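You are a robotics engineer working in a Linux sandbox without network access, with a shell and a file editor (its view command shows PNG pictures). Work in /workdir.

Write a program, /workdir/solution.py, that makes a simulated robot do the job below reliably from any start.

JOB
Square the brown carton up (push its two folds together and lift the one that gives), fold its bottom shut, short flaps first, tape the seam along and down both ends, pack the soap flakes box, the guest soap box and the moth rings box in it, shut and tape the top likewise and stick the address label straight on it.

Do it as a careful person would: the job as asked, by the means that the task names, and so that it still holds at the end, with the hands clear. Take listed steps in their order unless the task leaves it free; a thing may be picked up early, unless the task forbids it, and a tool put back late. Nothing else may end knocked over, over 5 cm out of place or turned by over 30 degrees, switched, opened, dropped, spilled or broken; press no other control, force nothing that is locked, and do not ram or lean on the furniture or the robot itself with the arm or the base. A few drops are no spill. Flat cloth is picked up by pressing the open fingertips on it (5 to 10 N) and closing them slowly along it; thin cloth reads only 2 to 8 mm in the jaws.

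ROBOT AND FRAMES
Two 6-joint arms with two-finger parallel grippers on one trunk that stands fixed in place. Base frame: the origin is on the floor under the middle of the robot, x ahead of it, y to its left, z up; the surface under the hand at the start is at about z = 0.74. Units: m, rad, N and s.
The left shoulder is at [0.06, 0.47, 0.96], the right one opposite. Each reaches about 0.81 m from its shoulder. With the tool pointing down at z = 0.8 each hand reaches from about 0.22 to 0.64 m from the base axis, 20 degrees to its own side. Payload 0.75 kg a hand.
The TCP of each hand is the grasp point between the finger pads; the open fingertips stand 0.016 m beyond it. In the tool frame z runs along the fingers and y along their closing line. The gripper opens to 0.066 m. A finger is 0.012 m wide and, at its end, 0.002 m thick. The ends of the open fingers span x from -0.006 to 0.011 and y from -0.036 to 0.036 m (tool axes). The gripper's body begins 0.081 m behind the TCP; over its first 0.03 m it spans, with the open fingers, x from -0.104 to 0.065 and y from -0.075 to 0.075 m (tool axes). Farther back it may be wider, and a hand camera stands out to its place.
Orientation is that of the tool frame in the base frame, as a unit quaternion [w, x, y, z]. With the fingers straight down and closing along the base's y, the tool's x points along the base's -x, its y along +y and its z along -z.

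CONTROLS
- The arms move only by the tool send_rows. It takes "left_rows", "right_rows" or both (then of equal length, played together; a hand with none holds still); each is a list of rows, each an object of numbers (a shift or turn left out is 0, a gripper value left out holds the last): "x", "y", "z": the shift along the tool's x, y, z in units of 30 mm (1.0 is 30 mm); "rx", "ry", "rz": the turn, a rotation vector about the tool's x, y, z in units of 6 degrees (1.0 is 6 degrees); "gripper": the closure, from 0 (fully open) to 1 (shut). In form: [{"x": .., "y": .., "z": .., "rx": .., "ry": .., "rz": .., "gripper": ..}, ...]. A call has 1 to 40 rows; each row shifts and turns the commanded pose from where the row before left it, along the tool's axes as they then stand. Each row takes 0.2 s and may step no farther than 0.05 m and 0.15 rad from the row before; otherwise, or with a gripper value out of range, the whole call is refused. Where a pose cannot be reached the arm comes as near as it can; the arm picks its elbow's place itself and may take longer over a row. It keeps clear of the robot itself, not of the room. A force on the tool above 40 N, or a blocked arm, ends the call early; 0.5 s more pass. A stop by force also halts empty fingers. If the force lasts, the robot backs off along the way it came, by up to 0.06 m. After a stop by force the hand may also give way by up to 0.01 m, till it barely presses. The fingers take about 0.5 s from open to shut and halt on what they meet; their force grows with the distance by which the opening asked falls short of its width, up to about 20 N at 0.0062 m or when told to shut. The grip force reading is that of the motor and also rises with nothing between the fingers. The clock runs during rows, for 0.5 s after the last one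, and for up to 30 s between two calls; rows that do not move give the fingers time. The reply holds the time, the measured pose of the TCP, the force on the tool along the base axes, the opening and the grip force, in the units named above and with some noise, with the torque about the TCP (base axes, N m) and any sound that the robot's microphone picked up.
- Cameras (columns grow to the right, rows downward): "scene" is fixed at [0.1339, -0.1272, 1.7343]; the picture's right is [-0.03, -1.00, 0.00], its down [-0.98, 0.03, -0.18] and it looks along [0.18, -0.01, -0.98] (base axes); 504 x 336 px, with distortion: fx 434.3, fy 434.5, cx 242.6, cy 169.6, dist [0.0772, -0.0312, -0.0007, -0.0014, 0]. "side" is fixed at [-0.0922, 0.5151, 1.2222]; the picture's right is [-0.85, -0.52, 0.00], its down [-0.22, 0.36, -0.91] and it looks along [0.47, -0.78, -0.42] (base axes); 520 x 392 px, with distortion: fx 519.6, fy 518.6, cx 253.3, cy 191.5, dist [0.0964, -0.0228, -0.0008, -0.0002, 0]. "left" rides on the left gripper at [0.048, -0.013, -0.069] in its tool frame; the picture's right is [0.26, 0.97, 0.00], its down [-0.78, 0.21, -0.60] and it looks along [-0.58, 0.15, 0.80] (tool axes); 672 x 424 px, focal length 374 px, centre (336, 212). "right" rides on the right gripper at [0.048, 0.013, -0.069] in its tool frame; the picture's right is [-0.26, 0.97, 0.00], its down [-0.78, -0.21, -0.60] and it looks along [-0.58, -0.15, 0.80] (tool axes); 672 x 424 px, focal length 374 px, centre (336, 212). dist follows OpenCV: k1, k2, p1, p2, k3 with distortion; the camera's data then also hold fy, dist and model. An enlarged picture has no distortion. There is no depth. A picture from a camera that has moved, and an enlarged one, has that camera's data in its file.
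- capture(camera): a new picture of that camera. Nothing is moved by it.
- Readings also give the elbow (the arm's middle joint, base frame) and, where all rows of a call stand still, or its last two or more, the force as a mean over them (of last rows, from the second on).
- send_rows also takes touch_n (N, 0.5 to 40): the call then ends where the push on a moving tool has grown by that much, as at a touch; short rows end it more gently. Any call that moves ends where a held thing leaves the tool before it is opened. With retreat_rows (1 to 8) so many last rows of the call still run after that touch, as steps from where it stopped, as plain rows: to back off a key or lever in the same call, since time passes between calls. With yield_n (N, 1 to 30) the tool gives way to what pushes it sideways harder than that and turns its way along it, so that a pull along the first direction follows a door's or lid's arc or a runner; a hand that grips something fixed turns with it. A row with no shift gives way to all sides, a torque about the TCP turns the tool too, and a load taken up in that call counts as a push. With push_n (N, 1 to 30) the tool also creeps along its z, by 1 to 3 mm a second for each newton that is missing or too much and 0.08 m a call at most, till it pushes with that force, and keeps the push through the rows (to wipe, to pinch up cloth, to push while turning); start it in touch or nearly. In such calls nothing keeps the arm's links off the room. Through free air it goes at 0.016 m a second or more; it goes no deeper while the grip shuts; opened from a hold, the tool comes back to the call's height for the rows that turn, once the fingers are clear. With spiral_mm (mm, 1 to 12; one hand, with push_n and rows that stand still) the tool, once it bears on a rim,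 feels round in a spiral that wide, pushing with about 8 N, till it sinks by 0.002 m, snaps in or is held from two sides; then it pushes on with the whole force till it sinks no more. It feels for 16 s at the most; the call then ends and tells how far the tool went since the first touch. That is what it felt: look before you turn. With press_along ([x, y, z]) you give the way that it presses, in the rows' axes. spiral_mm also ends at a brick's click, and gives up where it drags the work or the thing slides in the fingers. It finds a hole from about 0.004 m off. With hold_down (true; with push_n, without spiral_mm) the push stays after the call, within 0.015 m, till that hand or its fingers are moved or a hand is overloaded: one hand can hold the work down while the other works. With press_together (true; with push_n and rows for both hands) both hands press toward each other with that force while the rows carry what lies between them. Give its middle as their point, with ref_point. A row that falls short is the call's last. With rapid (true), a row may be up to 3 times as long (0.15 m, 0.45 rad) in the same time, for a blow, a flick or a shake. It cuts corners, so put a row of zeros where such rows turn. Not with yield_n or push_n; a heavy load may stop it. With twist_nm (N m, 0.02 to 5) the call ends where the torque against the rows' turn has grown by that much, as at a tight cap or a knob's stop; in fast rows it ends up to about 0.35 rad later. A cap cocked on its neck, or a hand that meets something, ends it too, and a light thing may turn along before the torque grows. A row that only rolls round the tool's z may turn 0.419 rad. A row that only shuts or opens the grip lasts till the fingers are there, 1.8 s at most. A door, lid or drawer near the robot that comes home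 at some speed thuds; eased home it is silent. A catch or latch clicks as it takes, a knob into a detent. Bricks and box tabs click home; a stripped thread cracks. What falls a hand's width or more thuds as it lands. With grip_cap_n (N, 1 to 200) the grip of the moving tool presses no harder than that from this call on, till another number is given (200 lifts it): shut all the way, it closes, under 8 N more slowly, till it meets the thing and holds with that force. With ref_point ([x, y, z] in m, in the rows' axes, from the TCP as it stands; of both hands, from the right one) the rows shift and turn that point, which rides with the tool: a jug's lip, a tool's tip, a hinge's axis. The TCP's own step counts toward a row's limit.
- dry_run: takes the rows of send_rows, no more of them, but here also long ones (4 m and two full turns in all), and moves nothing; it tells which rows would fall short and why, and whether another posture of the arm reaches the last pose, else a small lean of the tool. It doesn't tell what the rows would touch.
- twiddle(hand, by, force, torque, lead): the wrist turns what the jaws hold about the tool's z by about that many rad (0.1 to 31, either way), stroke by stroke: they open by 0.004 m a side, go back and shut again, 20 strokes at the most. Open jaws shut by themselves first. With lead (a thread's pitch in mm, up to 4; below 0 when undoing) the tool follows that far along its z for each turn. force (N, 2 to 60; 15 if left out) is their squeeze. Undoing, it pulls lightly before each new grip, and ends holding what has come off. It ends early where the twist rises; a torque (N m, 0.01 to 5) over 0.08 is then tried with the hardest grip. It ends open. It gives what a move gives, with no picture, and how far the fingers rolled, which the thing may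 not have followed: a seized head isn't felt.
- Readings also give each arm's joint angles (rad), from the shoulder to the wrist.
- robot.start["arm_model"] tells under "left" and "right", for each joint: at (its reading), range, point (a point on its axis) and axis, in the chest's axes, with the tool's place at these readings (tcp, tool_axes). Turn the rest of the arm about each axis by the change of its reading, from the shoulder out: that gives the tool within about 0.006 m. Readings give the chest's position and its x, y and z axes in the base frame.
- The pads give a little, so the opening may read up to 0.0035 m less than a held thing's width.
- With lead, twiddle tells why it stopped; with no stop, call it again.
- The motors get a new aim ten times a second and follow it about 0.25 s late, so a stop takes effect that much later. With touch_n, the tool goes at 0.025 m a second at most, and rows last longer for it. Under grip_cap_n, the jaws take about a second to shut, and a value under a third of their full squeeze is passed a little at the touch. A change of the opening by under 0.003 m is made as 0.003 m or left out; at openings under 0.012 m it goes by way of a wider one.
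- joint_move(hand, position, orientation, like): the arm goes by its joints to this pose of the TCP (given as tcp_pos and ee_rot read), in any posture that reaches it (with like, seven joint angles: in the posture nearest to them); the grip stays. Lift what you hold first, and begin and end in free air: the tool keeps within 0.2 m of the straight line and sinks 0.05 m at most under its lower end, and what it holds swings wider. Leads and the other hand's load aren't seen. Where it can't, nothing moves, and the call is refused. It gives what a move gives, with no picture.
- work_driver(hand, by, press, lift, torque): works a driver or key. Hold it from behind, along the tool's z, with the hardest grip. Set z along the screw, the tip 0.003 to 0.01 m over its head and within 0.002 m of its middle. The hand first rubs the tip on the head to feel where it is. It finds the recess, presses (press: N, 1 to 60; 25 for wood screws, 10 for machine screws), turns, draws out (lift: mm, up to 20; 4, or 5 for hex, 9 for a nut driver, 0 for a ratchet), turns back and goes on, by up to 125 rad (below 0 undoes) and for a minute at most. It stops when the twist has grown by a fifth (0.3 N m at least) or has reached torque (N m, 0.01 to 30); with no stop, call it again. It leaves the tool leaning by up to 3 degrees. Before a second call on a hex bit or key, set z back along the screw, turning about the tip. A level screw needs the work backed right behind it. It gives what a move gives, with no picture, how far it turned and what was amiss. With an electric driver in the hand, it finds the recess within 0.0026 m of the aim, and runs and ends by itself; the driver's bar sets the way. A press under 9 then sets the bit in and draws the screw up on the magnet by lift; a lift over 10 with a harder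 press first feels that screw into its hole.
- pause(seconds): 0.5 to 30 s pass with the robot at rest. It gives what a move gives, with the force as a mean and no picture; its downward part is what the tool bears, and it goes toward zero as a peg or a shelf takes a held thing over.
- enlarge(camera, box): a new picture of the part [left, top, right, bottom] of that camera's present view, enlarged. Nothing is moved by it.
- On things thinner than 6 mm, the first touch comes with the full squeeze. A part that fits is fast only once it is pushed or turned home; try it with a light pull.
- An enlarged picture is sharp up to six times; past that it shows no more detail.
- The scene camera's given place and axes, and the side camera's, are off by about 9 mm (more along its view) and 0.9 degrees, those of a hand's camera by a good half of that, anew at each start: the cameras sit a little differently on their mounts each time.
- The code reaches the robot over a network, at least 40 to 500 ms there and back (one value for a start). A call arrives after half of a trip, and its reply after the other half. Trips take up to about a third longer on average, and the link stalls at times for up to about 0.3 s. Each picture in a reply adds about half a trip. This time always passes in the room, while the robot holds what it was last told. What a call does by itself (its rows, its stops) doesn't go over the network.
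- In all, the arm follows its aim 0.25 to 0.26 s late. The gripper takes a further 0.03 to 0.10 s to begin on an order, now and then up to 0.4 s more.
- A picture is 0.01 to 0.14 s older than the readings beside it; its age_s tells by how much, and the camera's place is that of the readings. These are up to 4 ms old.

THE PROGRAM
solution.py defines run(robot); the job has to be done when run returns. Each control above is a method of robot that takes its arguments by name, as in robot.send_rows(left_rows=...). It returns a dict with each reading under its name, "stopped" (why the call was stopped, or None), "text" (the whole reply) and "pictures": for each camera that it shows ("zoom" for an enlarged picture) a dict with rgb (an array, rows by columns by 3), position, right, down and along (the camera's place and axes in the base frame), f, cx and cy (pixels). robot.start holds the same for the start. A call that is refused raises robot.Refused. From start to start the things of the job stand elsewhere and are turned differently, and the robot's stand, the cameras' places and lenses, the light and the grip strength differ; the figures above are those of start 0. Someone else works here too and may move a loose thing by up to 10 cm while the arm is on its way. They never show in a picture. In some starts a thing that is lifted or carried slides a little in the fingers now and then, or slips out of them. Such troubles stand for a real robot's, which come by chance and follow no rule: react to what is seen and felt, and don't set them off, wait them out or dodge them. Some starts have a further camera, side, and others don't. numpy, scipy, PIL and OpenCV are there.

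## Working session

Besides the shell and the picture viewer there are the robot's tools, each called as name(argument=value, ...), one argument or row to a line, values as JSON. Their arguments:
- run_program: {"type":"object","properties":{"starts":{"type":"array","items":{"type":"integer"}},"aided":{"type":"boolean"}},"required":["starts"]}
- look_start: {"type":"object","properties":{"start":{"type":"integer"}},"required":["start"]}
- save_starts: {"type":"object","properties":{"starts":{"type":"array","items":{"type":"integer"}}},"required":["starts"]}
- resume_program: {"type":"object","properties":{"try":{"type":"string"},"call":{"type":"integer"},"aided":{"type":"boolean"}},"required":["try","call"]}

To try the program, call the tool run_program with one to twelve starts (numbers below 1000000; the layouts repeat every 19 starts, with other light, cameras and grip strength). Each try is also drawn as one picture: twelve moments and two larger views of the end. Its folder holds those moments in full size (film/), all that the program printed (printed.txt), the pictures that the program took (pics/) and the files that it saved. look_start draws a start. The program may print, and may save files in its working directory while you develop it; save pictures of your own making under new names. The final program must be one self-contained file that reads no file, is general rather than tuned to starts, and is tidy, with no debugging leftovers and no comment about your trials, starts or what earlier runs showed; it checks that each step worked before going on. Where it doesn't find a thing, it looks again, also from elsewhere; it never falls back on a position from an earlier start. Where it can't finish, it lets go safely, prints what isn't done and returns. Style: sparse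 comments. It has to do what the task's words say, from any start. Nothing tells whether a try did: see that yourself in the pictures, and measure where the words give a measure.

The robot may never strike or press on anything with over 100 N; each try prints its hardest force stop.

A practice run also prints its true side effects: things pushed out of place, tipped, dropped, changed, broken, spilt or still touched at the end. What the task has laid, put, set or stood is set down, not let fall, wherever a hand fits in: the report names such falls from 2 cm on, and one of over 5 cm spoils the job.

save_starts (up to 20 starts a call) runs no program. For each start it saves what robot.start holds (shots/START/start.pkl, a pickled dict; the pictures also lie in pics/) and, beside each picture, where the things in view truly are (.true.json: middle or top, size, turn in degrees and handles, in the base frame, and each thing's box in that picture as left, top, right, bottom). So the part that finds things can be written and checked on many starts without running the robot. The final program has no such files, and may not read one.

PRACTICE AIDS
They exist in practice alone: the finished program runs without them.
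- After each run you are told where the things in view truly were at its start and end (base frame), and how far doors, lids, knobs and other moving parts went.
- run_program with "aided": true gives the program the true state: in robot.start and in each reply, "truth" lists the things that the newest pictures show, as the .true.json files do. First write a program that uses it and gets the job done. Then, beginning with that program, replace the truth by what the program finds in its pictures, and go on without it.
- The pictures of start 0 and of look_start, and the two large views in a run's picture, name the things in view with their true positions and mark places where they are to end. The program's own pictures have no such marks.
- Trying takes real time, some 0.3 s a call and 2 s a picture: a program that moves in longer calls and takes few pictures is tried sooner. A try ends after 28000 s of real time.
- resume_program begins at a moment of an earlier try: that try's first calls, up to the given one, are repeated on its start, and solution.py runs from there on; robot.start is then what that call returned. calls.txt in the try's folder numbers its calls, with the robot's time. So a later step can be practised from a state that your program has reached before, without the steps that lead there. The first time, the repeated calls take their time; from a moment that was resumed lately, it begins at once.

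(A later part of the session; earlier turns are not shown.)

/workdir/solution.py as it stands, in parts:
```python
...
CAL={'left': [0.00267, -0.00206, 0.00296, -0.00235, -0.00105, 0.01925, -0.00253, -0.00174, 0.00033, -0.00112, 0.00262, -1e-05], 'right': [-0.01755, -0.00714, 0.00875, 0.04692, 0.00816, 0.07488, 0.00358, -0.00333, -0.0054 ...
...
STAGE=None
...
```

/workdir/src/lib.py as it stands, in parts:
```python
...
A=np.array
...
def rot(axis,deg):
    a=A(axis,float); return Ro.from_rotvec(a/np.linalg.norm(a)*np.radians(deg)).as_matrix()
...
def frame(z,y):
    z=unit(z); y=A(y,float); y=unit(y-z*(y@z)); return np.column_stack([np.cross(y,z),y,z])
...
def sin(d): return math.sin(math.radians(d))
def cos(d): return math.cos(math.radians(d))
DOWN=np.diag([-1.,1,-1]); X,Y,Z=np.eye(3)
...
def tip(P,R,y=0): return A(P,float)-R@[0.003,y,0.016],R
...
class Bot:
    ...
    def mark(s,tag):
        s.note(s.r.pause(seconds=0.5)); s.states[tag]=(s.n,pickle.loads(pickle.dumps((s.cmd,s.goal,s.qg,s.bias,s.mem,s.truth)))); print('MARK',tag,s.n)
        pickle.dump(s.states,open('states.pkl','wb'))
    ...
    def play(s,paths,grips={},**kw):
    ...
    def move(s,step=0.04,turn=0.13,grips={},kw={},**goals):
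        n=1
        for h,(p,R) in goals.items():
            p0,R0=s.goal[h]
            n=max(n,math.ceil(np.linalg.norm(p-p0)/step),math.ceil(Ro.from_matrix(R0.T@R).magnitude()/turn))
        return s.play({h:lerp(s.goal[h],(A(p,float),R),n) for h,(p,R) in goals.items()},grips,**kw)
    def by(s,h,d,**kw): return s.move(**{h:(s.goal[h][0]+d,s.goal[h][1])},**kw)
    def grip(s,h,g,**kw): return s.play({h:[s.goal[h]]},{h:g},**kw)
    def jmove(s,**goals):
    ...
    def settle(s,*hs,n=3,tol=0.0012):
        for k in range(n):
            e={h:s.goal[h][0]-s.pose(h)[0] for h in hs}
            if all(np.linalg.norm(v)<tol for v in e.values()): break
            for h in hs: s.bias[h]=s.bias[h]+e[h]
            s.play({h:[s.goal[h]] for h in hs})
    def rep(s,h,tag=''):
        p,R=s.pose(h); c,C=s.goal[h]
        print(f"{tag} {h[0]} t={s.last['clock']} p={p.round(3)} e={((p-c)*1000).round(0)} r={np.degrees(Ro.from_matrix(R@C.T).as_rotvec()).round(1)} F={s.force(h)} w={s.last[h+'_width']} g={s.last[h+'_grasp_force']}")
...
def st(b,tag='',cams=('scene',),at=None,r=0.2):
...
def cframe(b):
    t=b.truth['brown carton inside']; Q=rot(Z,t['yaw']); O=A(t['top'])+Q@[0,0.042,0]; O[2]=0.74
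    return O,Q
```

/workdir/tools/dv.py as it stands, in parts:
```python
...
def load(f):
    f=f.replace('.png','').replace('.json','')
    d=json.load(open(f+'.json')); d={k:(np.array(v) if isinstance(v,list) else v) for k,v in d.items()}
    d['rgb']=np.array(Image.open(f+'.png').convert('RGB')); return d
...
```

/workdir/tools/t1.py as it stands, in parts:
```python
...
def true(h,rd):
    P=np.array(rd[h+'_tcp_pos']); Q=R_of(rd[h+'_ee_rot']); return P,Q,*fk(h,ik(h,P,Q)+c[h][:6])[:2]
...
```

View /workdir/view/a.png

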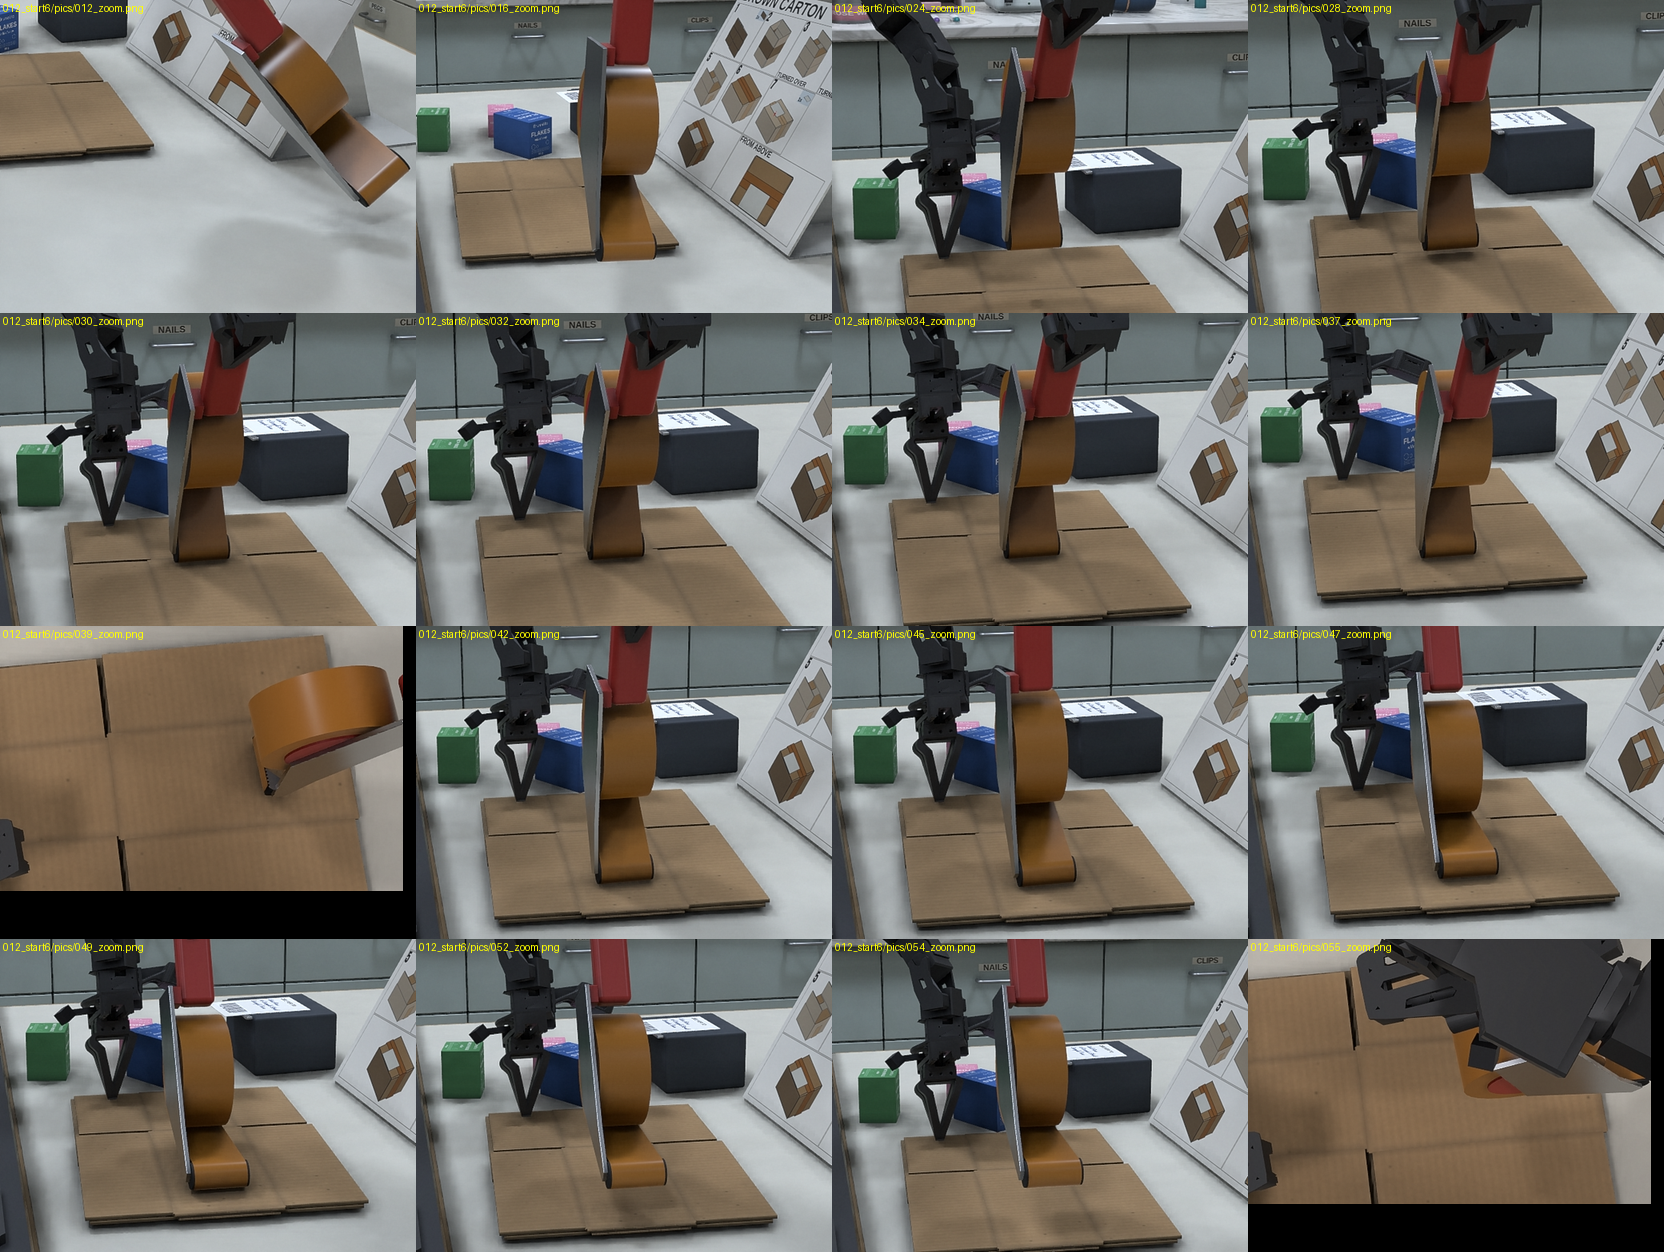

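```bash
cd /workdir && ls && ls runs | tail -20 && cat src/lib.py
```

```text
cal_dev.json
pics
runs
shots
solution.py
src
start0
tools
view
002_start12
003_start12
004_start5
005_start5
006_start4
007_start15
007_start6
008_start15
009_start6
010_start6
011_start6
012_start6
import numpy as np, json, pickle, cv2, math
from scipy.spatial.transform import Rotation as Ro
np.set_printoptions(precision=4,suppress=True,linewidth=160)
A=np.array
def R_of(q): return Ro.from_quat([q[1],q[2],q[3],q[0]]).as_matrix()
def rot(axis,deg):
    a=A(axis,float); return Ro.from_rotvec(a/np.linalg.norm(a)*np.radians(deg)).as_matrix()
def unit(v): v=A(v,float); return v/np.linalg.norm(v)
def frame(z,y):
    z=unit(z); y=A(y,float); y=unit(y-z*(y@z)); return np.column_stack([np.cross(y,z),y,z])
def frame_x(z,x):
    z=unit(z); x=A(x,float); x=unit(x-z*(x@z)); return np.column_stack([x,np.cross(z,x),z])
def sin(d): return math.sin(math.radians(d))
def cos(d): return math.cos(math.radians(d))
DOWN=np.diag([-1.,1,-1]); X,Y,Z=np.eye(3)
SH={'left':A([0.06,0.47,0.96]),'right':A([0.06,-0.47,0.96])}
SG={'left':-1,'right':1}
LO=A([-3.054,-1.815,0.035,-3.054,-1.8326,-3.054]); HI=A([3.054,1.2217,3.1067,3.054,2.199,3.054])
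def Rz(a): c,s=math.cos(a),math.sin(a); return A([[c,-s,0],[s,c,0],[0,0,1.]])
def Ry(a): c,s=math.cos(a),math.sin(a); return A([[c,0,s],[0,1.,0],[-s,0,c]])
def q6(q): return A([q[0],q[1],q[3],q[4],q[5],q[6]])
def fk(h,q):
    g=SG[h]; U=Rz(g*q[0])@Ry(q[1]); e=SH[h]+U@[0.06,0,0.3]; B=U@Ry(q[2]); w=e+0.3*B[:,2]
    R=B@Rz(g*q[3])@Ry(q[4])@Rz(g*q[5]); return w+0.2*R[:,2],R
def ik(h,p,R,flip=False):
    g=SG[h]; w=p-0.2*R[:,2]-SH[h]; a=math.atan2(w[1],w[0]); r=math.hypot(w[0],w[1]); d=math.hypot(r,w[2]); L=math.hypot(.06,.3)
    if d>L+0.3-1e-4 or d<0.03: return None
    q2=math.atan2(r,w[2])-math.acos((L*L+d*d-.09)/(2*L*d))-math.atan2(.06,.3)
    q3=math.pi-math.acos((L*L+.09-d*d)/(2*L*.3))+math.atan2(.06,.3)
    M=(Rz(a)@Ry(q2+q3)).T@R; f=-1 if flip else 1
    q5=f*math.acos(np.clip(M[2,2],-1,1)); q4=math.atan2(f*M[1,2],f*M[0,2]); q7=math.atan2(f*M[2,1],-f*M[2,0])
    return A([g*a,q2,q3,g*q4,q5,g*q7])
def ik_near(h,p,R,q0):
    c=[ik(h,p,R,f) for f in (0,1)]
    if c[0] is None: return None
    c=[q0+(q-q0+np.pi)%(2*np.pi)-np.pi for q in c]
    return min(c,key=lambda q:np.abs(q-q0).sum())
def okq(q,m=0.05): return q is not None and np.all(q>LO+m) and np.all(q<HI-m)
CAM={'left':(A([0.048,-0.013,-0.069]),A([[0.26,0.97,0],[-0.78,0.21,-0.6],[-0.58,0.15,0.8]]).T),
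     'right':(A([0.048,0.013,-0.069]),A([[-0.26,0.97,0],[-0.78,-0.21,-0.6],[-0.58,-0.15,0.8]]).T)}
def look(h,eye,at,xhint):
    t,C=CAM[h]; R=frame_x(unit(A(at)-eye),xhint)
    ax=np.cross(unit(C[:,2]),Z); R=R@Ro.from_rotvec(unit(ax)*math.acos(unit(C[:,2])[2])).as_matrix()
    return A(eye)-R@t,R
def quat(R): x,y,z,w=Ro.from_matrix(R).as_quat(); return [float(w),float(x),float(y),float(z)]
def proj(pic,P):
    P=np.atleast_2d(P)-pic['position']; x=P@pic['right']/(P@pic['along']); y=P@pic['down']/(P@pic['along'])
    if 'dist' in pic:
        k1,k2,p1,p2,k3=pic['dist']; r2=x*x+y*y; g=1+k1*r2+k2*r2*r2
        x,y=x*g+2*p1*x*y+p2*(r2+2*x*x),y*g+p1*(r2+2*y*y)+2*p2*x*y
    return np.column_stack([pic['cx']+pic['f']*x,pic['cy']+pic.get('fy',pic['f'])*y])
def lerp(a,b,n):
    w=Ro.from_matrix(a[1].T@b[1]).as_rotvec()
    return [(a[0]+(b[0]-a[0])*k/n,a[1]@Ro.from_rotvec(w*k/n).as_matrix()) for k in range(1,n+1)]
def tip(P,R,y=0): return A(P,float)-R@[0.003,y,0.016],R
class Counted:
    def __init__(s,r,b): s.r=r; s.b=b; s.Refused=r.Refused
    def __getattr__(s,k):
        def f(**kw):
            r=getattr(s.r,k)(**kw); s.b.n+=1; return r
        return f
class Bot:
    def __init__(s,robot,cal):
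        s.r=Counted(robot,s); s.n=0; s.states={}; s.mem={}; s.last=robot.start; s.truth={}; s.cal={h:A(v) for h,v in cal.items()}
        s.note(s.last)
        if 'left_tcp_pos' not in s.last: s.note(s.r.pause(seconds=0.5))
        s.cmd={}; s.goal={}; s.qg={}; s.bias={}; s.log=[]
        for h in SH: s.sync(h)
        if RESUME:
            n,d=pickle.loads(RESUME); s.n+=n; s.cmd,s.goal,s.qg,s.bias,s.mem,T=d; s.truth={**T,**s.truth}
        global BOT; BOT=s
    def mark(s,tag):
        s.note(s.r.pause(seconds=0.5)); s.states[tag]=(s.n,pickle.loads(pickle.dumps((s.cmd,s.goal,s.qg,s.bias,s.mem,s.truth)))); print('MARK',tag,s.n)
        pickle.dump(s.states,open('states.pkl','wb'))
    def sync(s,h):
        s.cmd[h]=s.read(h); s.goal[h]=s.pose(h); s.qg[h]=s.q(h); s.bias[h]=np.zeros(3)
    def note(s,r):
        if 'left_tcp_pos' in r: s.last=r
        for t in r.get('truth',[]) or []: s.truth[t['name']]=t
        return r
    def read(s,h): return A(s.last[h+'_tcp_pos']),R_of(s.last[h+'_ee_rot'])
    def q(s,h):
        q0=q6(s.last[h+'_joint angles']); q=ik_near(h,*s.read(h),q0)
        return (q if q is not None and np.abs(q-q0).max()<0.03 else q0)+s.cal[h][:6]
    def pose(s,h): return fk(h,s.q(h))
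    def force(s,h): return A(s.last[h+'_wrist_force'])
    def play(s,paths,grips={},**kw):
        n=max(len(p) for p in paths.values())
        paths={h:list(p)+[p[-1]]*(n-len(p)) for h,p in paths.items()}
        for i in range(0,n,40):
            a={}
            for h,path in paths.items():
                rows=[]
                for P,Q in path[i:i+40]:
                    q=ik_near(h,P+s.bias[h],Q,s.qg[h])
                    if not okq(q,0): raise RuntimeError(f'unreachable {h} {P} {q}')
                    s.qg[h]=q; p,R=fk(h,q-s.cal[h][:6]); p0,R0=s.cmd[h]
                    row=dict(zip(('x','y','z','rx','ry','rz'),map(float,[*R0.T@(p-p0)/0.03,*np.degrees(Ro.from_matrix(R0.T@R).as_rotvec())/6])))
                    if h in grips: row['gripper']=float(grips[h])
                    rows.append(row); s.cmd[h]=(p,R); s.goal[h]=(P,Q)
                a[h+'_rows']=rows
            r=s.note(s.r.send_rows(**a,**kw))
            extra=[l for l in r['text'].split('\n') if not l.startswith(('left','right','chest','clock'))]
            if extra: print('TEXT',extra)
            if r['stopped']:
                print('STOP',r['stopped'])
                for h in paths: s.sync(h)
                break
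        return r
    def move(s,step=0.04,turn=0.13,grips={},kw={},**goals):
        n=1
        for h,(p,R) in goals.items():
            p0,R0=s.goal[h]
            n=max(n,math.ceil(np.linalg.norm(p-p0)/step),math.ceil(Ro.from_matrix(R0.T@R).magnitude()/turn))
        return s.play({h:lerp(s.goal[h],(A(p,float),R),n) for h,(p,R) in goals.items()},grips,**kw)
    def by(s,h,d,**kw): return s.move(**{h:(s.goal[h][0]+d,s.goal[h][1])},**kw)
    def grip(s,h,g,**kw): return s.play({h:[s.goal[h]]},{h:g},**kw)
    def jmove(s,**goals):
        qs={}
        for h,g in goals.items():
            if len(g)==6: q=A(g)
            else:
                q=ik(h,*g)
                if not okq(q,0): raise RuntimeError(f'unreachable {h} {g[0]} {q}')
            qs[h]=q; s.bias[h]=np.zeros(3)
        n=1
        while True:
            paths={h:[fk(h,s.qg[h]+(q-s.qg[h])*k/n) for k in range(n+1)] for h,q in qs.items()}
            if all(np.linalg.norm(a[0]-b[0])<0.036 and Ro.from_matrix(a[1].T@b[1]).magnitude()<0.12 for p in paths.values() for a,b in zip(p,p[1:])): break
            n+=1
        return s.play({h:p[1:] for h,p in paths.items()})
    def settle(s,*hs,n=3,tol=0.0012):
        for k in range(n):
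            e={h:s.goal[h][0]-s.pose(h)[0] for h in hs}
            if all(np.linalg.norm(v)<tol for v in e.values()): break
            for h in hs: s.bias[h]=s.bias[h]+e[h]
            s.play({h:[s.goal[h]] for h in hs})
    def rep(s,h,tag=''):
        p,R=s.pose(h); c,C=s.goal[h]
        print(f"{tag} {h[0]} t={s.last['clock']} p={p.round(3)} e={((p-c)*1000).round(0)} r={np.degrees(Ro.from_matrix(R@C.T).as_rotvec()).round(1)} F={s.force(h)} w={s.last[h+'_width']} g={s.last[h+'_grasp_force']}")
    def cap(s,c): return s.note(s.r.capture(camera=c))['pictures'][c]
    def zoom(s,c,box):
        W,H={'scene':(504,336),'side':(520,392)}.get(c,(672,424))
        box=A(box,float); box[[0,2]]+=max(0,-box[0])-max(0,box[2]-W); box[[1,3]]+=max(0,-box[1])-max(0,box[3]-H)
        return s.note(s.r.enlarge(camera=c,box=[int(b) for b in box]))['pictures']['zoom']
    def zat(s,c,P,r):
        if not hasattr(s,'cams'): s.cams={}
        if c not in s.cams: s.cams[c]=s.cap(c)
        pic=s.cams[c]; u,v=proj(pic,P)[0]; k=min(160,r*pic['f']/np.linalg.norm(P-pic['position']))
        return s.zoom(c,[u-1.4*k,v-k,u+1.4*k,v+k])
def st(b,tag='',cams=('scene',),at=None,r=0.2):
    T={}
    for c in cams:
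        if at is not None and c in('scene','side'): b.zat(c,A(at),r)
        else: b.cap(c)
    for t in b.note(b.r.pause(seconds=0.5))['truth']: T[t['name']]=t
    c=T.get('brown carton') or {}
    i=T.get('brown carton inside') or {}
    print(tag,'| C',c.get('centre'),c.get('yaw'),c.get('tilt'),'| in',i.get('top'),i.get('yaw'),'|',' '.join(f"{''.join(w[:2] for w in n.split()[2:4])}={t['now']:.0f}" for n,t in sorted(T.items()) if 'now' in t))
    return T
def cframe(b):
    t=b.truth['brown carton inside']; Q=rot(Z,t['yaw']); O=A(t['top'])+Q@[0,0.042,0]; O[2]=0.74
    return O,Q
```

```bash
cd /workdir && cat src/gun.py && cat src/e2.py && cat tools/mk.py && cat tools/show.sh tools/last.sh && cat shots/6/*scene.true.json 2>/dev/null | head -150; ls shots/6 shots/6/pics
```

```text
def gun(b,tag,pic=True):
    p,R=b.pose('right')
    if pic: b.zat('side',p+R[:,2]*0.17,0.14)
    g=b.truth.get('red tape gun')
    if g is None: b.cap('right'); g=b.truth['red tape gun']
    c=R.T@(A(g['centre'])-p)*1000; h=R.T@(A(g['handles'][0])-p)*1000; d=c-h
    sw=math.degrees(math.atan2(-d[0],d[2])); ip=math.degrees(math.atan2(d[1],math.hypot(d[0],d[2])))-10.6
    print(tag,'in tool: h',h.round(0),'swing',round(sw,1),'inplane',round(ip,1))
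    b.mem['gun']=(sw,h/1000)
    return sw
def gun_at(b,P,phi,pull=-Y):
    sw,h=b.mem['gun']; S=rot(Y,-sw)
    R=frame(-Z*cos(phi)-pull*sin(phi),-pull*cos(phi)+Z*sin(phi))@S.T
    return A(P)-R@(h+S@[0,-0.035,0.2345]),R
def take_gun(b,G,yaw):
    Q=rot(Z,yaw)
    R=frame_x(-Z,Q[:,0]*-1); p=G+Q@[-0.088,-0.0175,0.008]
    b.jmove(right=(p+0.15*Z,R)); b.move(right=(p+0.06*Z,R)); b.settle('right') 
    b.move(right=(p,R),step=0.02); b.settle('right')
    b.grip('right',1)
    def arc(a): return p+Q[:,0]*0.235*(1-cos(a))+Z*(0.235*sin(a)-0.029*(1-cos(a))),R
    b.play({'right':[arc(a) for a in np.linspace(0,80,14)[1:]]})
    p=A([0.47,-0.48,1.02]); a=gun(b,'align')+4
    b.move(right=(p,rot(Y,-a)@DOWN),turn=0.06)
    b.move(right=(A([0.38,-0.45,1.08]),DOWN),turn=0.1); gun(b,'vertical')
def run(robot):
    b=Bot(robot,CAL)
    O,Q=cframe(b)
    if STAGE is None:
        take_gun(b,A([0.376,-0.464,0.769]),2)
        RL=frame(-Z*cos(20)-Y*sin(20),Y)
        b.jmove(left=tip(O+Q@[-0.08,-0.08,0.08],RL)); b.move(left=tip(O+Q@[-0.08,-0.08,0.002],RL),grips={'left':1},step=0.02); b.rep('left')
        b.move(right=gun_at(b,O+Q@[0.06,0,0.07],35)); b.settle('right'); b.rep('right'); gun(b,'tilted')
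        b.mark('ready')
    def at(x,z,phi): return gun_at(b,O+Q@[x,0,0.0125+0.0125+z],phi)
    b.move(right=at(0.06,0,35),step=0.01); b.rep('right'); gun(b,'touch')
    b.move(right=at(0.06,-0.008,35),step=0.01); b.rep('right'); gun(b,'press')
    for x in (0.08,0.13,0.2):
        b.move(right=at(x,-0.008,35),step=0.01); b.rep('right'); gun(b,'drag')
    b.zat('scene',O+Q@[0.13,0,0],0.12)
    b.mark('dragged')
    for phi in (15,-5,-25):
        b.move(right=at(0.2,-0.002,phi),step=0.02,turn=0.06); b.rep('right'); gun(b,f'phi{phi}')
    for z in (0.015,0.04,0.07):
        b.move(right=at(0.2+z,z,-25),step=0.01); b.rep('right'); gun(b,f'lift{z}')
    b.zat('scene',O+Q@[0.13,0,0],0.12); st(b)
import sys,json,pickle,glob,os
# mk.py start[:run:tag] files...
a=sys.argv[1].split(':'); os.chdir('/workdir'); R=None
if len(a)>1:
    d=glob.glob(f'runs/{int(a[1]):03d}_*')[0]; s=pickle.load(open(d+'/states.pkl','rb'))[a[2]]; R=pickle.dumps(s); print('resume',os.path.basename(d),s[0])
open('solution.py','w').write(open('src/lib.py').read()+f"CAL={json.load(open('cal_dev.json'))[a[0]]}\nRESUME={R!r}\nSTAGE={(a[2] if R else None)!r}\n"+''.join(open(f).read() for f in sys.argv[2:]))
#!/bin/bash
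# show.sh cols scale [pattern] [rundir]
cd /workdir; R=${4:-$(tools/last.sh)}; python3 tools/mont.py view/a.png $1 $2 $(ls $R/pics/*.png | grep -v /000_ | grep -E "${3:-.}")
#!/bin/bash
ls -d /workdir/runs/* | tail -1
shots/6:
pics
start.pkl

shots/6/pics:
000_left.json
000_left.png
000_left.true.json
000_right.json
000_right.png
000_right.true.json
000_scene.json
000_scene.png
000_scene.true.json
000_side.json
000_side.png
000_side.true.json
```

View /workdir/shots/6/pics/000_scene.png

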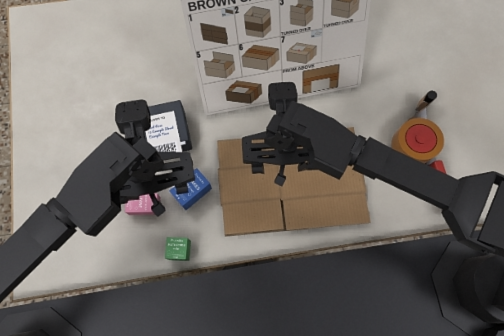

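```bash
cd /workdir && python3 -c "
import json
seen={}
for s in (6,15):
  for c in ('scene','side','left','right'):
    for t in json.load(open(f'shots/{s}/pics/000_{c}.true.json')) if isinstance(json.load(open(f'shots/{s}/pics/000_{c}.true.json')),list) else json.load(open(f'shots/{s}/pics/000_{c}.true.json'))['things']:
        seen[(s,t['name'])]=t
for k,t in seen.items():
    t=dict(t); t.pop('box',None); print(k[0],t)
"; ls start0/pics view pics | head -60
```

```text
6 {'name': 'brown carton', 'centre': [0.375, -0.055, 0.742], 'size': [0.21, 0.096, 0.004], 'yaw': -94.0, 'tilt': 0, 'foot_top_z': [0.74, 0.743]}
6 {'name': 'soap flakes box', 'centre': [0.381, 0.119, 0.77], 'size': [0.05, 0.085, 0.06], 'yaw': -148.0, 'tilt': 0, 'foot_top_z': [0.74, 0.8]}
6 {'name': 'brown carton inside', 'top': [0.333, -0.052, 0.818], 'size': [0.198, 0.138], 'yaw': -94.0}
6 {'name': 'guest soap box', 'centre': [0.365, 0.24, 0.76], 'size': [0.045, 0.075, 0.04], 'yaw': 172.0, 'tilt': 0, 'foot_top_z': [0.74, 0.78]}
6 {'name': 'moth rings box', 'centre': [0.243, 0.165, 0.771], 'size': [0.048, 0.048, 0.062], 'yaw': -102.0, 'tilt': 0, 'foot_top_z': [0.74, 0.802]}
6 {'name': 'address label', 'centre': [0.513, 0.165, 0.815], 'size': [0.076, 0.114, 0.0], 'yaw': -86.0, 'tilt': 0, 'foot_top_z': [0.814, 0.816]}
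6 {'name': 'brown carton left wall', 'centre': [0.377, -0.025, 0.748], 'moves': 'turns', 'axis': [-1.0, 0.07, 0.0], 'pivot': [0.372, -0.1, 0.749], 'now': 2.0, 'shut_open': [90.0, 0.0]}
6 {'name': 'brown carton left bottom flap', 'centre': [0.295, -0.02, 0.748], 'handles': [[0.264, -0.042, 0.749]], 'moves': 'turns', 'axis': [-0.07, -1.0, 0.03], 'pivot': [0.333, -0.022, 0.748], 'now': 0.0, 'shut_open': [90.0, 0.0]}
6 {'name': 'brown carton front bottom flap', 'centre': [0.289, -0.05, 0.742], 'handles': [[0.262, -0.014, 0.742]], 'moves': 'turns', 'axis': [0.07, 1.0, 0.0], 'pivot': [0.327, -0.052, 0.742], 'now': 0.0, 'shut_open': [90.0, 0.0]}
6 {'name': 'brown carton back wall', 'centre': [0.366, -0.205, 0.751], 'moves': 'turns', 'axis': [-1.0, 0.07, 0.0], 'pivot': [0.359, -0.31, 0.749], 'now': 178.0, 'shut_open': [90.0, 0.0]}
6 {'name': 'brown carton left top flap', 'centre': [0.46, -0.031, 0.748], 'handles': [[0.489, -0.033, 0.748]], 'moves': 'turns', 'axis': [0.07, 1.0, -0.03], 'pivot': [0.422, -0.028, 0.748], 'now': 0.0, 'shut_open': [90.0, 0.0]}
6 {'name': 'brown carton back bottom flap', 'centre': [0.279, -0.199, 0.751], 'handles': [[0.247, -0.231, 0.751]], 'moves': 'turns', 'axis': [-0.07, -1.0, 0.0], 'pivot': [0.317, -0.202, 0.751], 'now': 0.0, 'shut_open': [90.0, 0.0]}
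6 {'name': 'brown carton front top flap', 'centre': [0.462, -0.061, 0.742], 'handles': [[0.491, -0.063, 0.742]], 'moves': 'turns', 'axis': [-0.07, -1.0, 0.0], 'pivot': [0.423, -0.058, 0.742], 'now': 0.0, 'shut_open': [90.0, 0.0]}
6 {'name': 'brown carton right wall', 'centre': [0.364, -0.235, 0.744], 'moves': 'turns', 'axis': [-1.0, 0.07, 0.0], 'pivot': [0.368, -0.16, 0.743], 'now': 2.0, 'shut_open': [90.0, 0.0]}
6 {'name': 'brown carton back top flap', 'centre': [0.452, -0.211, 0.751], 'handles': [[0.481, -0.213, 0.751]], 'moves': 'turns', 'axis': [0.07, 1.0, 0.0], 'pivot': [0.414, -0.208, 0.751], 'now': 0.0, 'shut_open': [90.0, 0.0]}
6 {'name': 'brown carton right bottom flap', 'centre': [0.281, -0.229, 0.744], 'handles': [[0.253, -0.204, 0.744]], 'moves': 'turns', 'axis': [0.07, 1.0, -0.03], 'pivot': [0.319, -0.232, 0.744], 'now': -0.0, 'shut_open': [90.0, 0.0]}
15 {'name': 'brown carton', 'centre': [0.433, -0.082, 0.742], 'size': [0.21, 0.096, 0.004], 'yaw': -91.0, 'tilt': 0, 'foot_top_z': [0.74, 0.743]}
15 {'name': 'soap flakes box', 'centre': [0.406, 0.098, 0.77], 'size': [0.05, 0.085, 0.06], 'yaw': -177.0, 'tilt': 0, 'foot_top_z': [0.74, 0.8]}
15 {'name': 'brown carton inside', 'top': [0.391, -0.082, 0.818], 'size': [0.198, 0.138], 'yaw': -91.0}
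15 {'name': 'guest soap box', 'centre': [0.454, 0.224, 0.76], 'size': [0.045, 0.075, 0.04], 'yaw': -83.0, 'tilt': 0, 'foot_top_z': [0.74, 0.78]}
15 {'name': 'moth rings box', 'centre': [0.334, 0.135, 0.771], 'size': [0.048, 0.048, 0.062], 'yaw': -84.0, 'tilt': 0, 'foot_top_z': [0.74, 0.802]}
15 {'name': 'address label', 'centre': [0.548, 0.181, 0.815], 'size': [0.076, 0.114, 0.0], 'yaw': -94.0, 'tilt': 0, 'foot_top_z': [0.814, 0.816]}
15 {'name': 'brown carton left bottom flap', 'centre': [0.351, -0.051, 0.748], 'handles': [[0.321, -0.075, 0.749]], 'moves': 'turns', 'axis': [-0.01, -1.0, 0.03], 'pivot': [0.389, -0.052, 0.748], 'now': 0.0, 'shut_open': [90.0, 0.0]}
15 {'name': 'brown carton front bottom flap', 'centre': [0.346, -0.081, 0.742], 'handles': [[0.317, -0.047, 0.742]], 'moves': 'turns', 'axis': [0.01, 1.0, 0.0], 'pivot': [0.385, -0.082, 0.742], 'now': 0.0, 'shut_open': [90.0, 0.0]}
15 {'name': 'brown carton back bottom flap', 'centre': [0.345, -0.231, 0.751], 'handles': [[0.315, -0.265, 0.751]], 'moves': 'turns', 'axis': [-0.01, -1.0, 0.0], 'pivot': [0.383, -0.232, 0.751], 'now': 0.0, 'shut_open': [90.0, 0.0]}
15 {'name': 'brown carton left wall', 'centre': [0.433, -0.052, 0.748], 'moves': 'turns', 'axis': [-1.0, 0.01, 0.0], 'pivot': [0.432, -0.127, 0.749], 'now': 2.0, 'shut_open': [90.0, 0.0]}
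15 {'name': 'brown carton back wall', 'centre': [0.431, -0.232, 0.751], 'moves': 'turns', 'axis': [-1.0, 0.01, 0.0], 'pivot': [0.43, -0.337, 0.749], 'now': 178.0, 'shut_open': [90.0, 0.0]}
15 {'name': 'brown carton right bottom flap', 'centre': [0.349, -0.261, 0.744], 'handles': [[0.319, -0.237, 0.744]], 'moves': 'turns', 'axis': [0.01, 1.0, -0.03], 'pivot': [0.387, -0.262, 0.744], 'now': -0.0, 'shut_open': [90.0, 0.0]}
15 {'name': 'brown carton right wall', 'centre': [0.431, -0.262, 0.744], 'moves': 'turns', 'axis': [-1.0, 0.01, 0.0], 'pivot': [0.432, -0.187, 0.743], 'now': 2.0, 'shut_open': [90.0, 0.0]}
15 {'name': 'brown carton left top flap', 'centre': [0.516, -0.053, 0.748], 'handles': [[0.545, -0.053, 0.748]], 'moves': 'turns', 'axis': [0.01, 1.0, -0.03], 'pivot': [0.477, -0.053, 0.748], 'now': 0.0, 'shut_open': [90.0, 0.0]}
15 {'name': 'brown carton front top flap', 'centre': [0.519, -0.083, 0.742], 'handles': [[0.549, -0.083, 0.742]], 'moves': 'turns', 'axis': [-0.01, -1.0, 0.0], 'pivot': [0.481, -0.083, 0.742], 'now': 0.0, 'shut_open': [90.0, 0.0]}
15 {'name': 'brown carton back top flap', 'centre': [0.518, -0.233, 0.751], 'handles': [[0.547, -0.233, 0.751]], 'moves': 'turns', 'axis': [0.01, 1.0, 0.0], 'pivot': [0.48, -0.233, 0.751], 'now': 0.0, 'shut_open': [90.0, 0.0]}
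pics:

start0/pics:
000_left.json
000_left.png
000_right.json
000_right.png
000_scene.json
000_scene.png
000_side.json
000_side.png

view:
a.png
b.png
```

```bash
cd /workdir && ls src; ls runs/002_start12/pics | head -50; cat src/e1.py 2>/dev/null | head -60
```

```text
base0.py
e1.py
e2.py
gun.py
lib.py
000_left.json
000_left.png
000_right.json
000_right.png
000_scene.json
000_scene.png
000_side.json
000_side.png
002_scene.json
002_scene.png
003_zoom.json
003_zoom.png
004_zoom.json
004_zoom.png
005_zoom.json
005_zoom.png
006_zoom.json
006_zoom.png
007_zoom.json
007_zoom.png
008_zoom.json
008_zoom.png
009_zoom.json
009_zoom.png
010_side.json
010_side.png
011_right.json
011_right.png
def run(robot):
    b=Bot(robot)
    b.move(right=(np.array([0.3,-0.16,1.0]),DOWN),left=(np.array([0.3,0.25,1.05]),DOWN))
    p,R=look('left',np.array([0.3,0.15,1.05]),np.array([0.3,-0.16,1.05]),(-1,0,0))
    jm(b,'left',p,R); log=[]
    def shot():
        b.note(robot.pause(seconds=1))
        log.append(({k:v for k,v in b.last.items() if k not in('pictures','truth')},b.zoom('left',[190,110,500,310])))
    shot()
    b.move(right=(b.cmd['right'][0],rot((0,0,1),-90)@DOWN)); shot()
    b.move(right=b.cmd['right'],grips={'right':1}); shot()
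    pickle.dump(log,open('fing.pkl','wb'))
```

```bash
cd /workdir && cat > src/box.py <<'EOF'
def park(b,name,P):
    t=b.truth[name]; c=A(t['centre']); a=(t['yaw']+90)%180-90
    if abs(t['size'][0]-t['size'][1])<0.002: a=(a+45)%90-45+90
    y=rot(Z,a)[:,0]; y=y if y[1]>0 else -y
    R=frame(-Z,y); p=c.copy(); p[2]=0.74+t['size'][2]-0.012
    b.jmove(left=(p+0.1*Z,R)); b.grip('left',0); b.move(left=(p+0.04*Z,R)); b.settle('left'); b.move(left=(p,R),step=0.02)
    b.grip('left',1,kw={}) if 0 else b.grip('left',1,grip_cap_n=8); b.rep('left','held')
    b.by('left',0.09*Z); q=A([*P,p[2]]); b.move(left=(q+0.09*Z,DOWN)); b.move(left=(q,DOWN),step=0.02); b.grip('left',0); b.by('left',0.1*Z)
EOF
cat > src/e3.py <<'EOF'
def run(robot):
    b=Bot(robot,CAL)
    O,Q=cframe(b); ex,ey=Q[:,0],Q[:,1]
    if STAGE is None:
        park(b,'guest soap box',(0.36,0.52)); park(b,'soap flakes box',(0.36,0.42)); park(b,'moth rings box',(0.28,0.45))
        b.grip('left',1,grip_cap_n=200)
        b.mark('parked')
    RL=frame(-Z*cos(38)+ex*sin(38),-ex); RR=frame(-Z*cos(25)-ex*sin(25),-ex)
    def L(x,z): return tip(O+ex*x+Z*z,RL)
    def Rr(x,z,s=0): return tip(O+ex*x+Z*z+RR[:,2]*s,RR,-0.033)
    b.jmove(left=L(-0.12,0.08),right=Rr(0.27,0.08))
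    b.move(left=L(-0.12,0.015),right=Rr(0.27,0.015),step=0.02); b.settle('left','right')
    b.move(left=L(-0.12,0.002),right=Rr(0.27,0.001),step=0.01); b.rep('left'); b.rep('right')
    b.move(left=L(-0.10,0.002),right=Rr(0.24,0.001),step=0.005); b.rep('left'); b.rep('right')
    st(b,'squeeze',('side',),O+ex*0.07,0.2)
    th=2
    def arc(t):
        sq=np.interp(t,[2,30,90],[0.015,0.012,0.004]); s=np.interp(t,[2,30,60],[0.005,0.012,0.015])
        return Rr(0.105+0.15*cos(t)-sq,0.15*sin(t),s)
    for t in (10,20,40,60,80,90):
        b.play({'right':[arc(a) for a in np.linspace(th,t,max(3,int((t-th)/3)+1))[1:]]}); th=t
        b.rep('left'); b.rep('right'); st(b,f'th{t}',('side',),O+ex*0.03+0.06*Z,0.2)
    b.mark('sq90')
    b.by('right',ex*0.03+0.0*Z,step=0.01); st(b,'back30',('side',),O+ex*0.03+0.06*Z,0.2)
    b.by('right',ex*0.05+0.03*Z,step=0.01); st(b,'back80',('side',),O+ex*0.03+0.06*Z,0.2)
    b.by('right',ex*0.05+0.05*Z,step=0.01); st(b,'back130',('side','scene'),O+ex*0.03+0.06*Z,0.2)
EOF
python3 tools/mk.py 6 src/box.py src/e3.py
```

```text
(no output)
```

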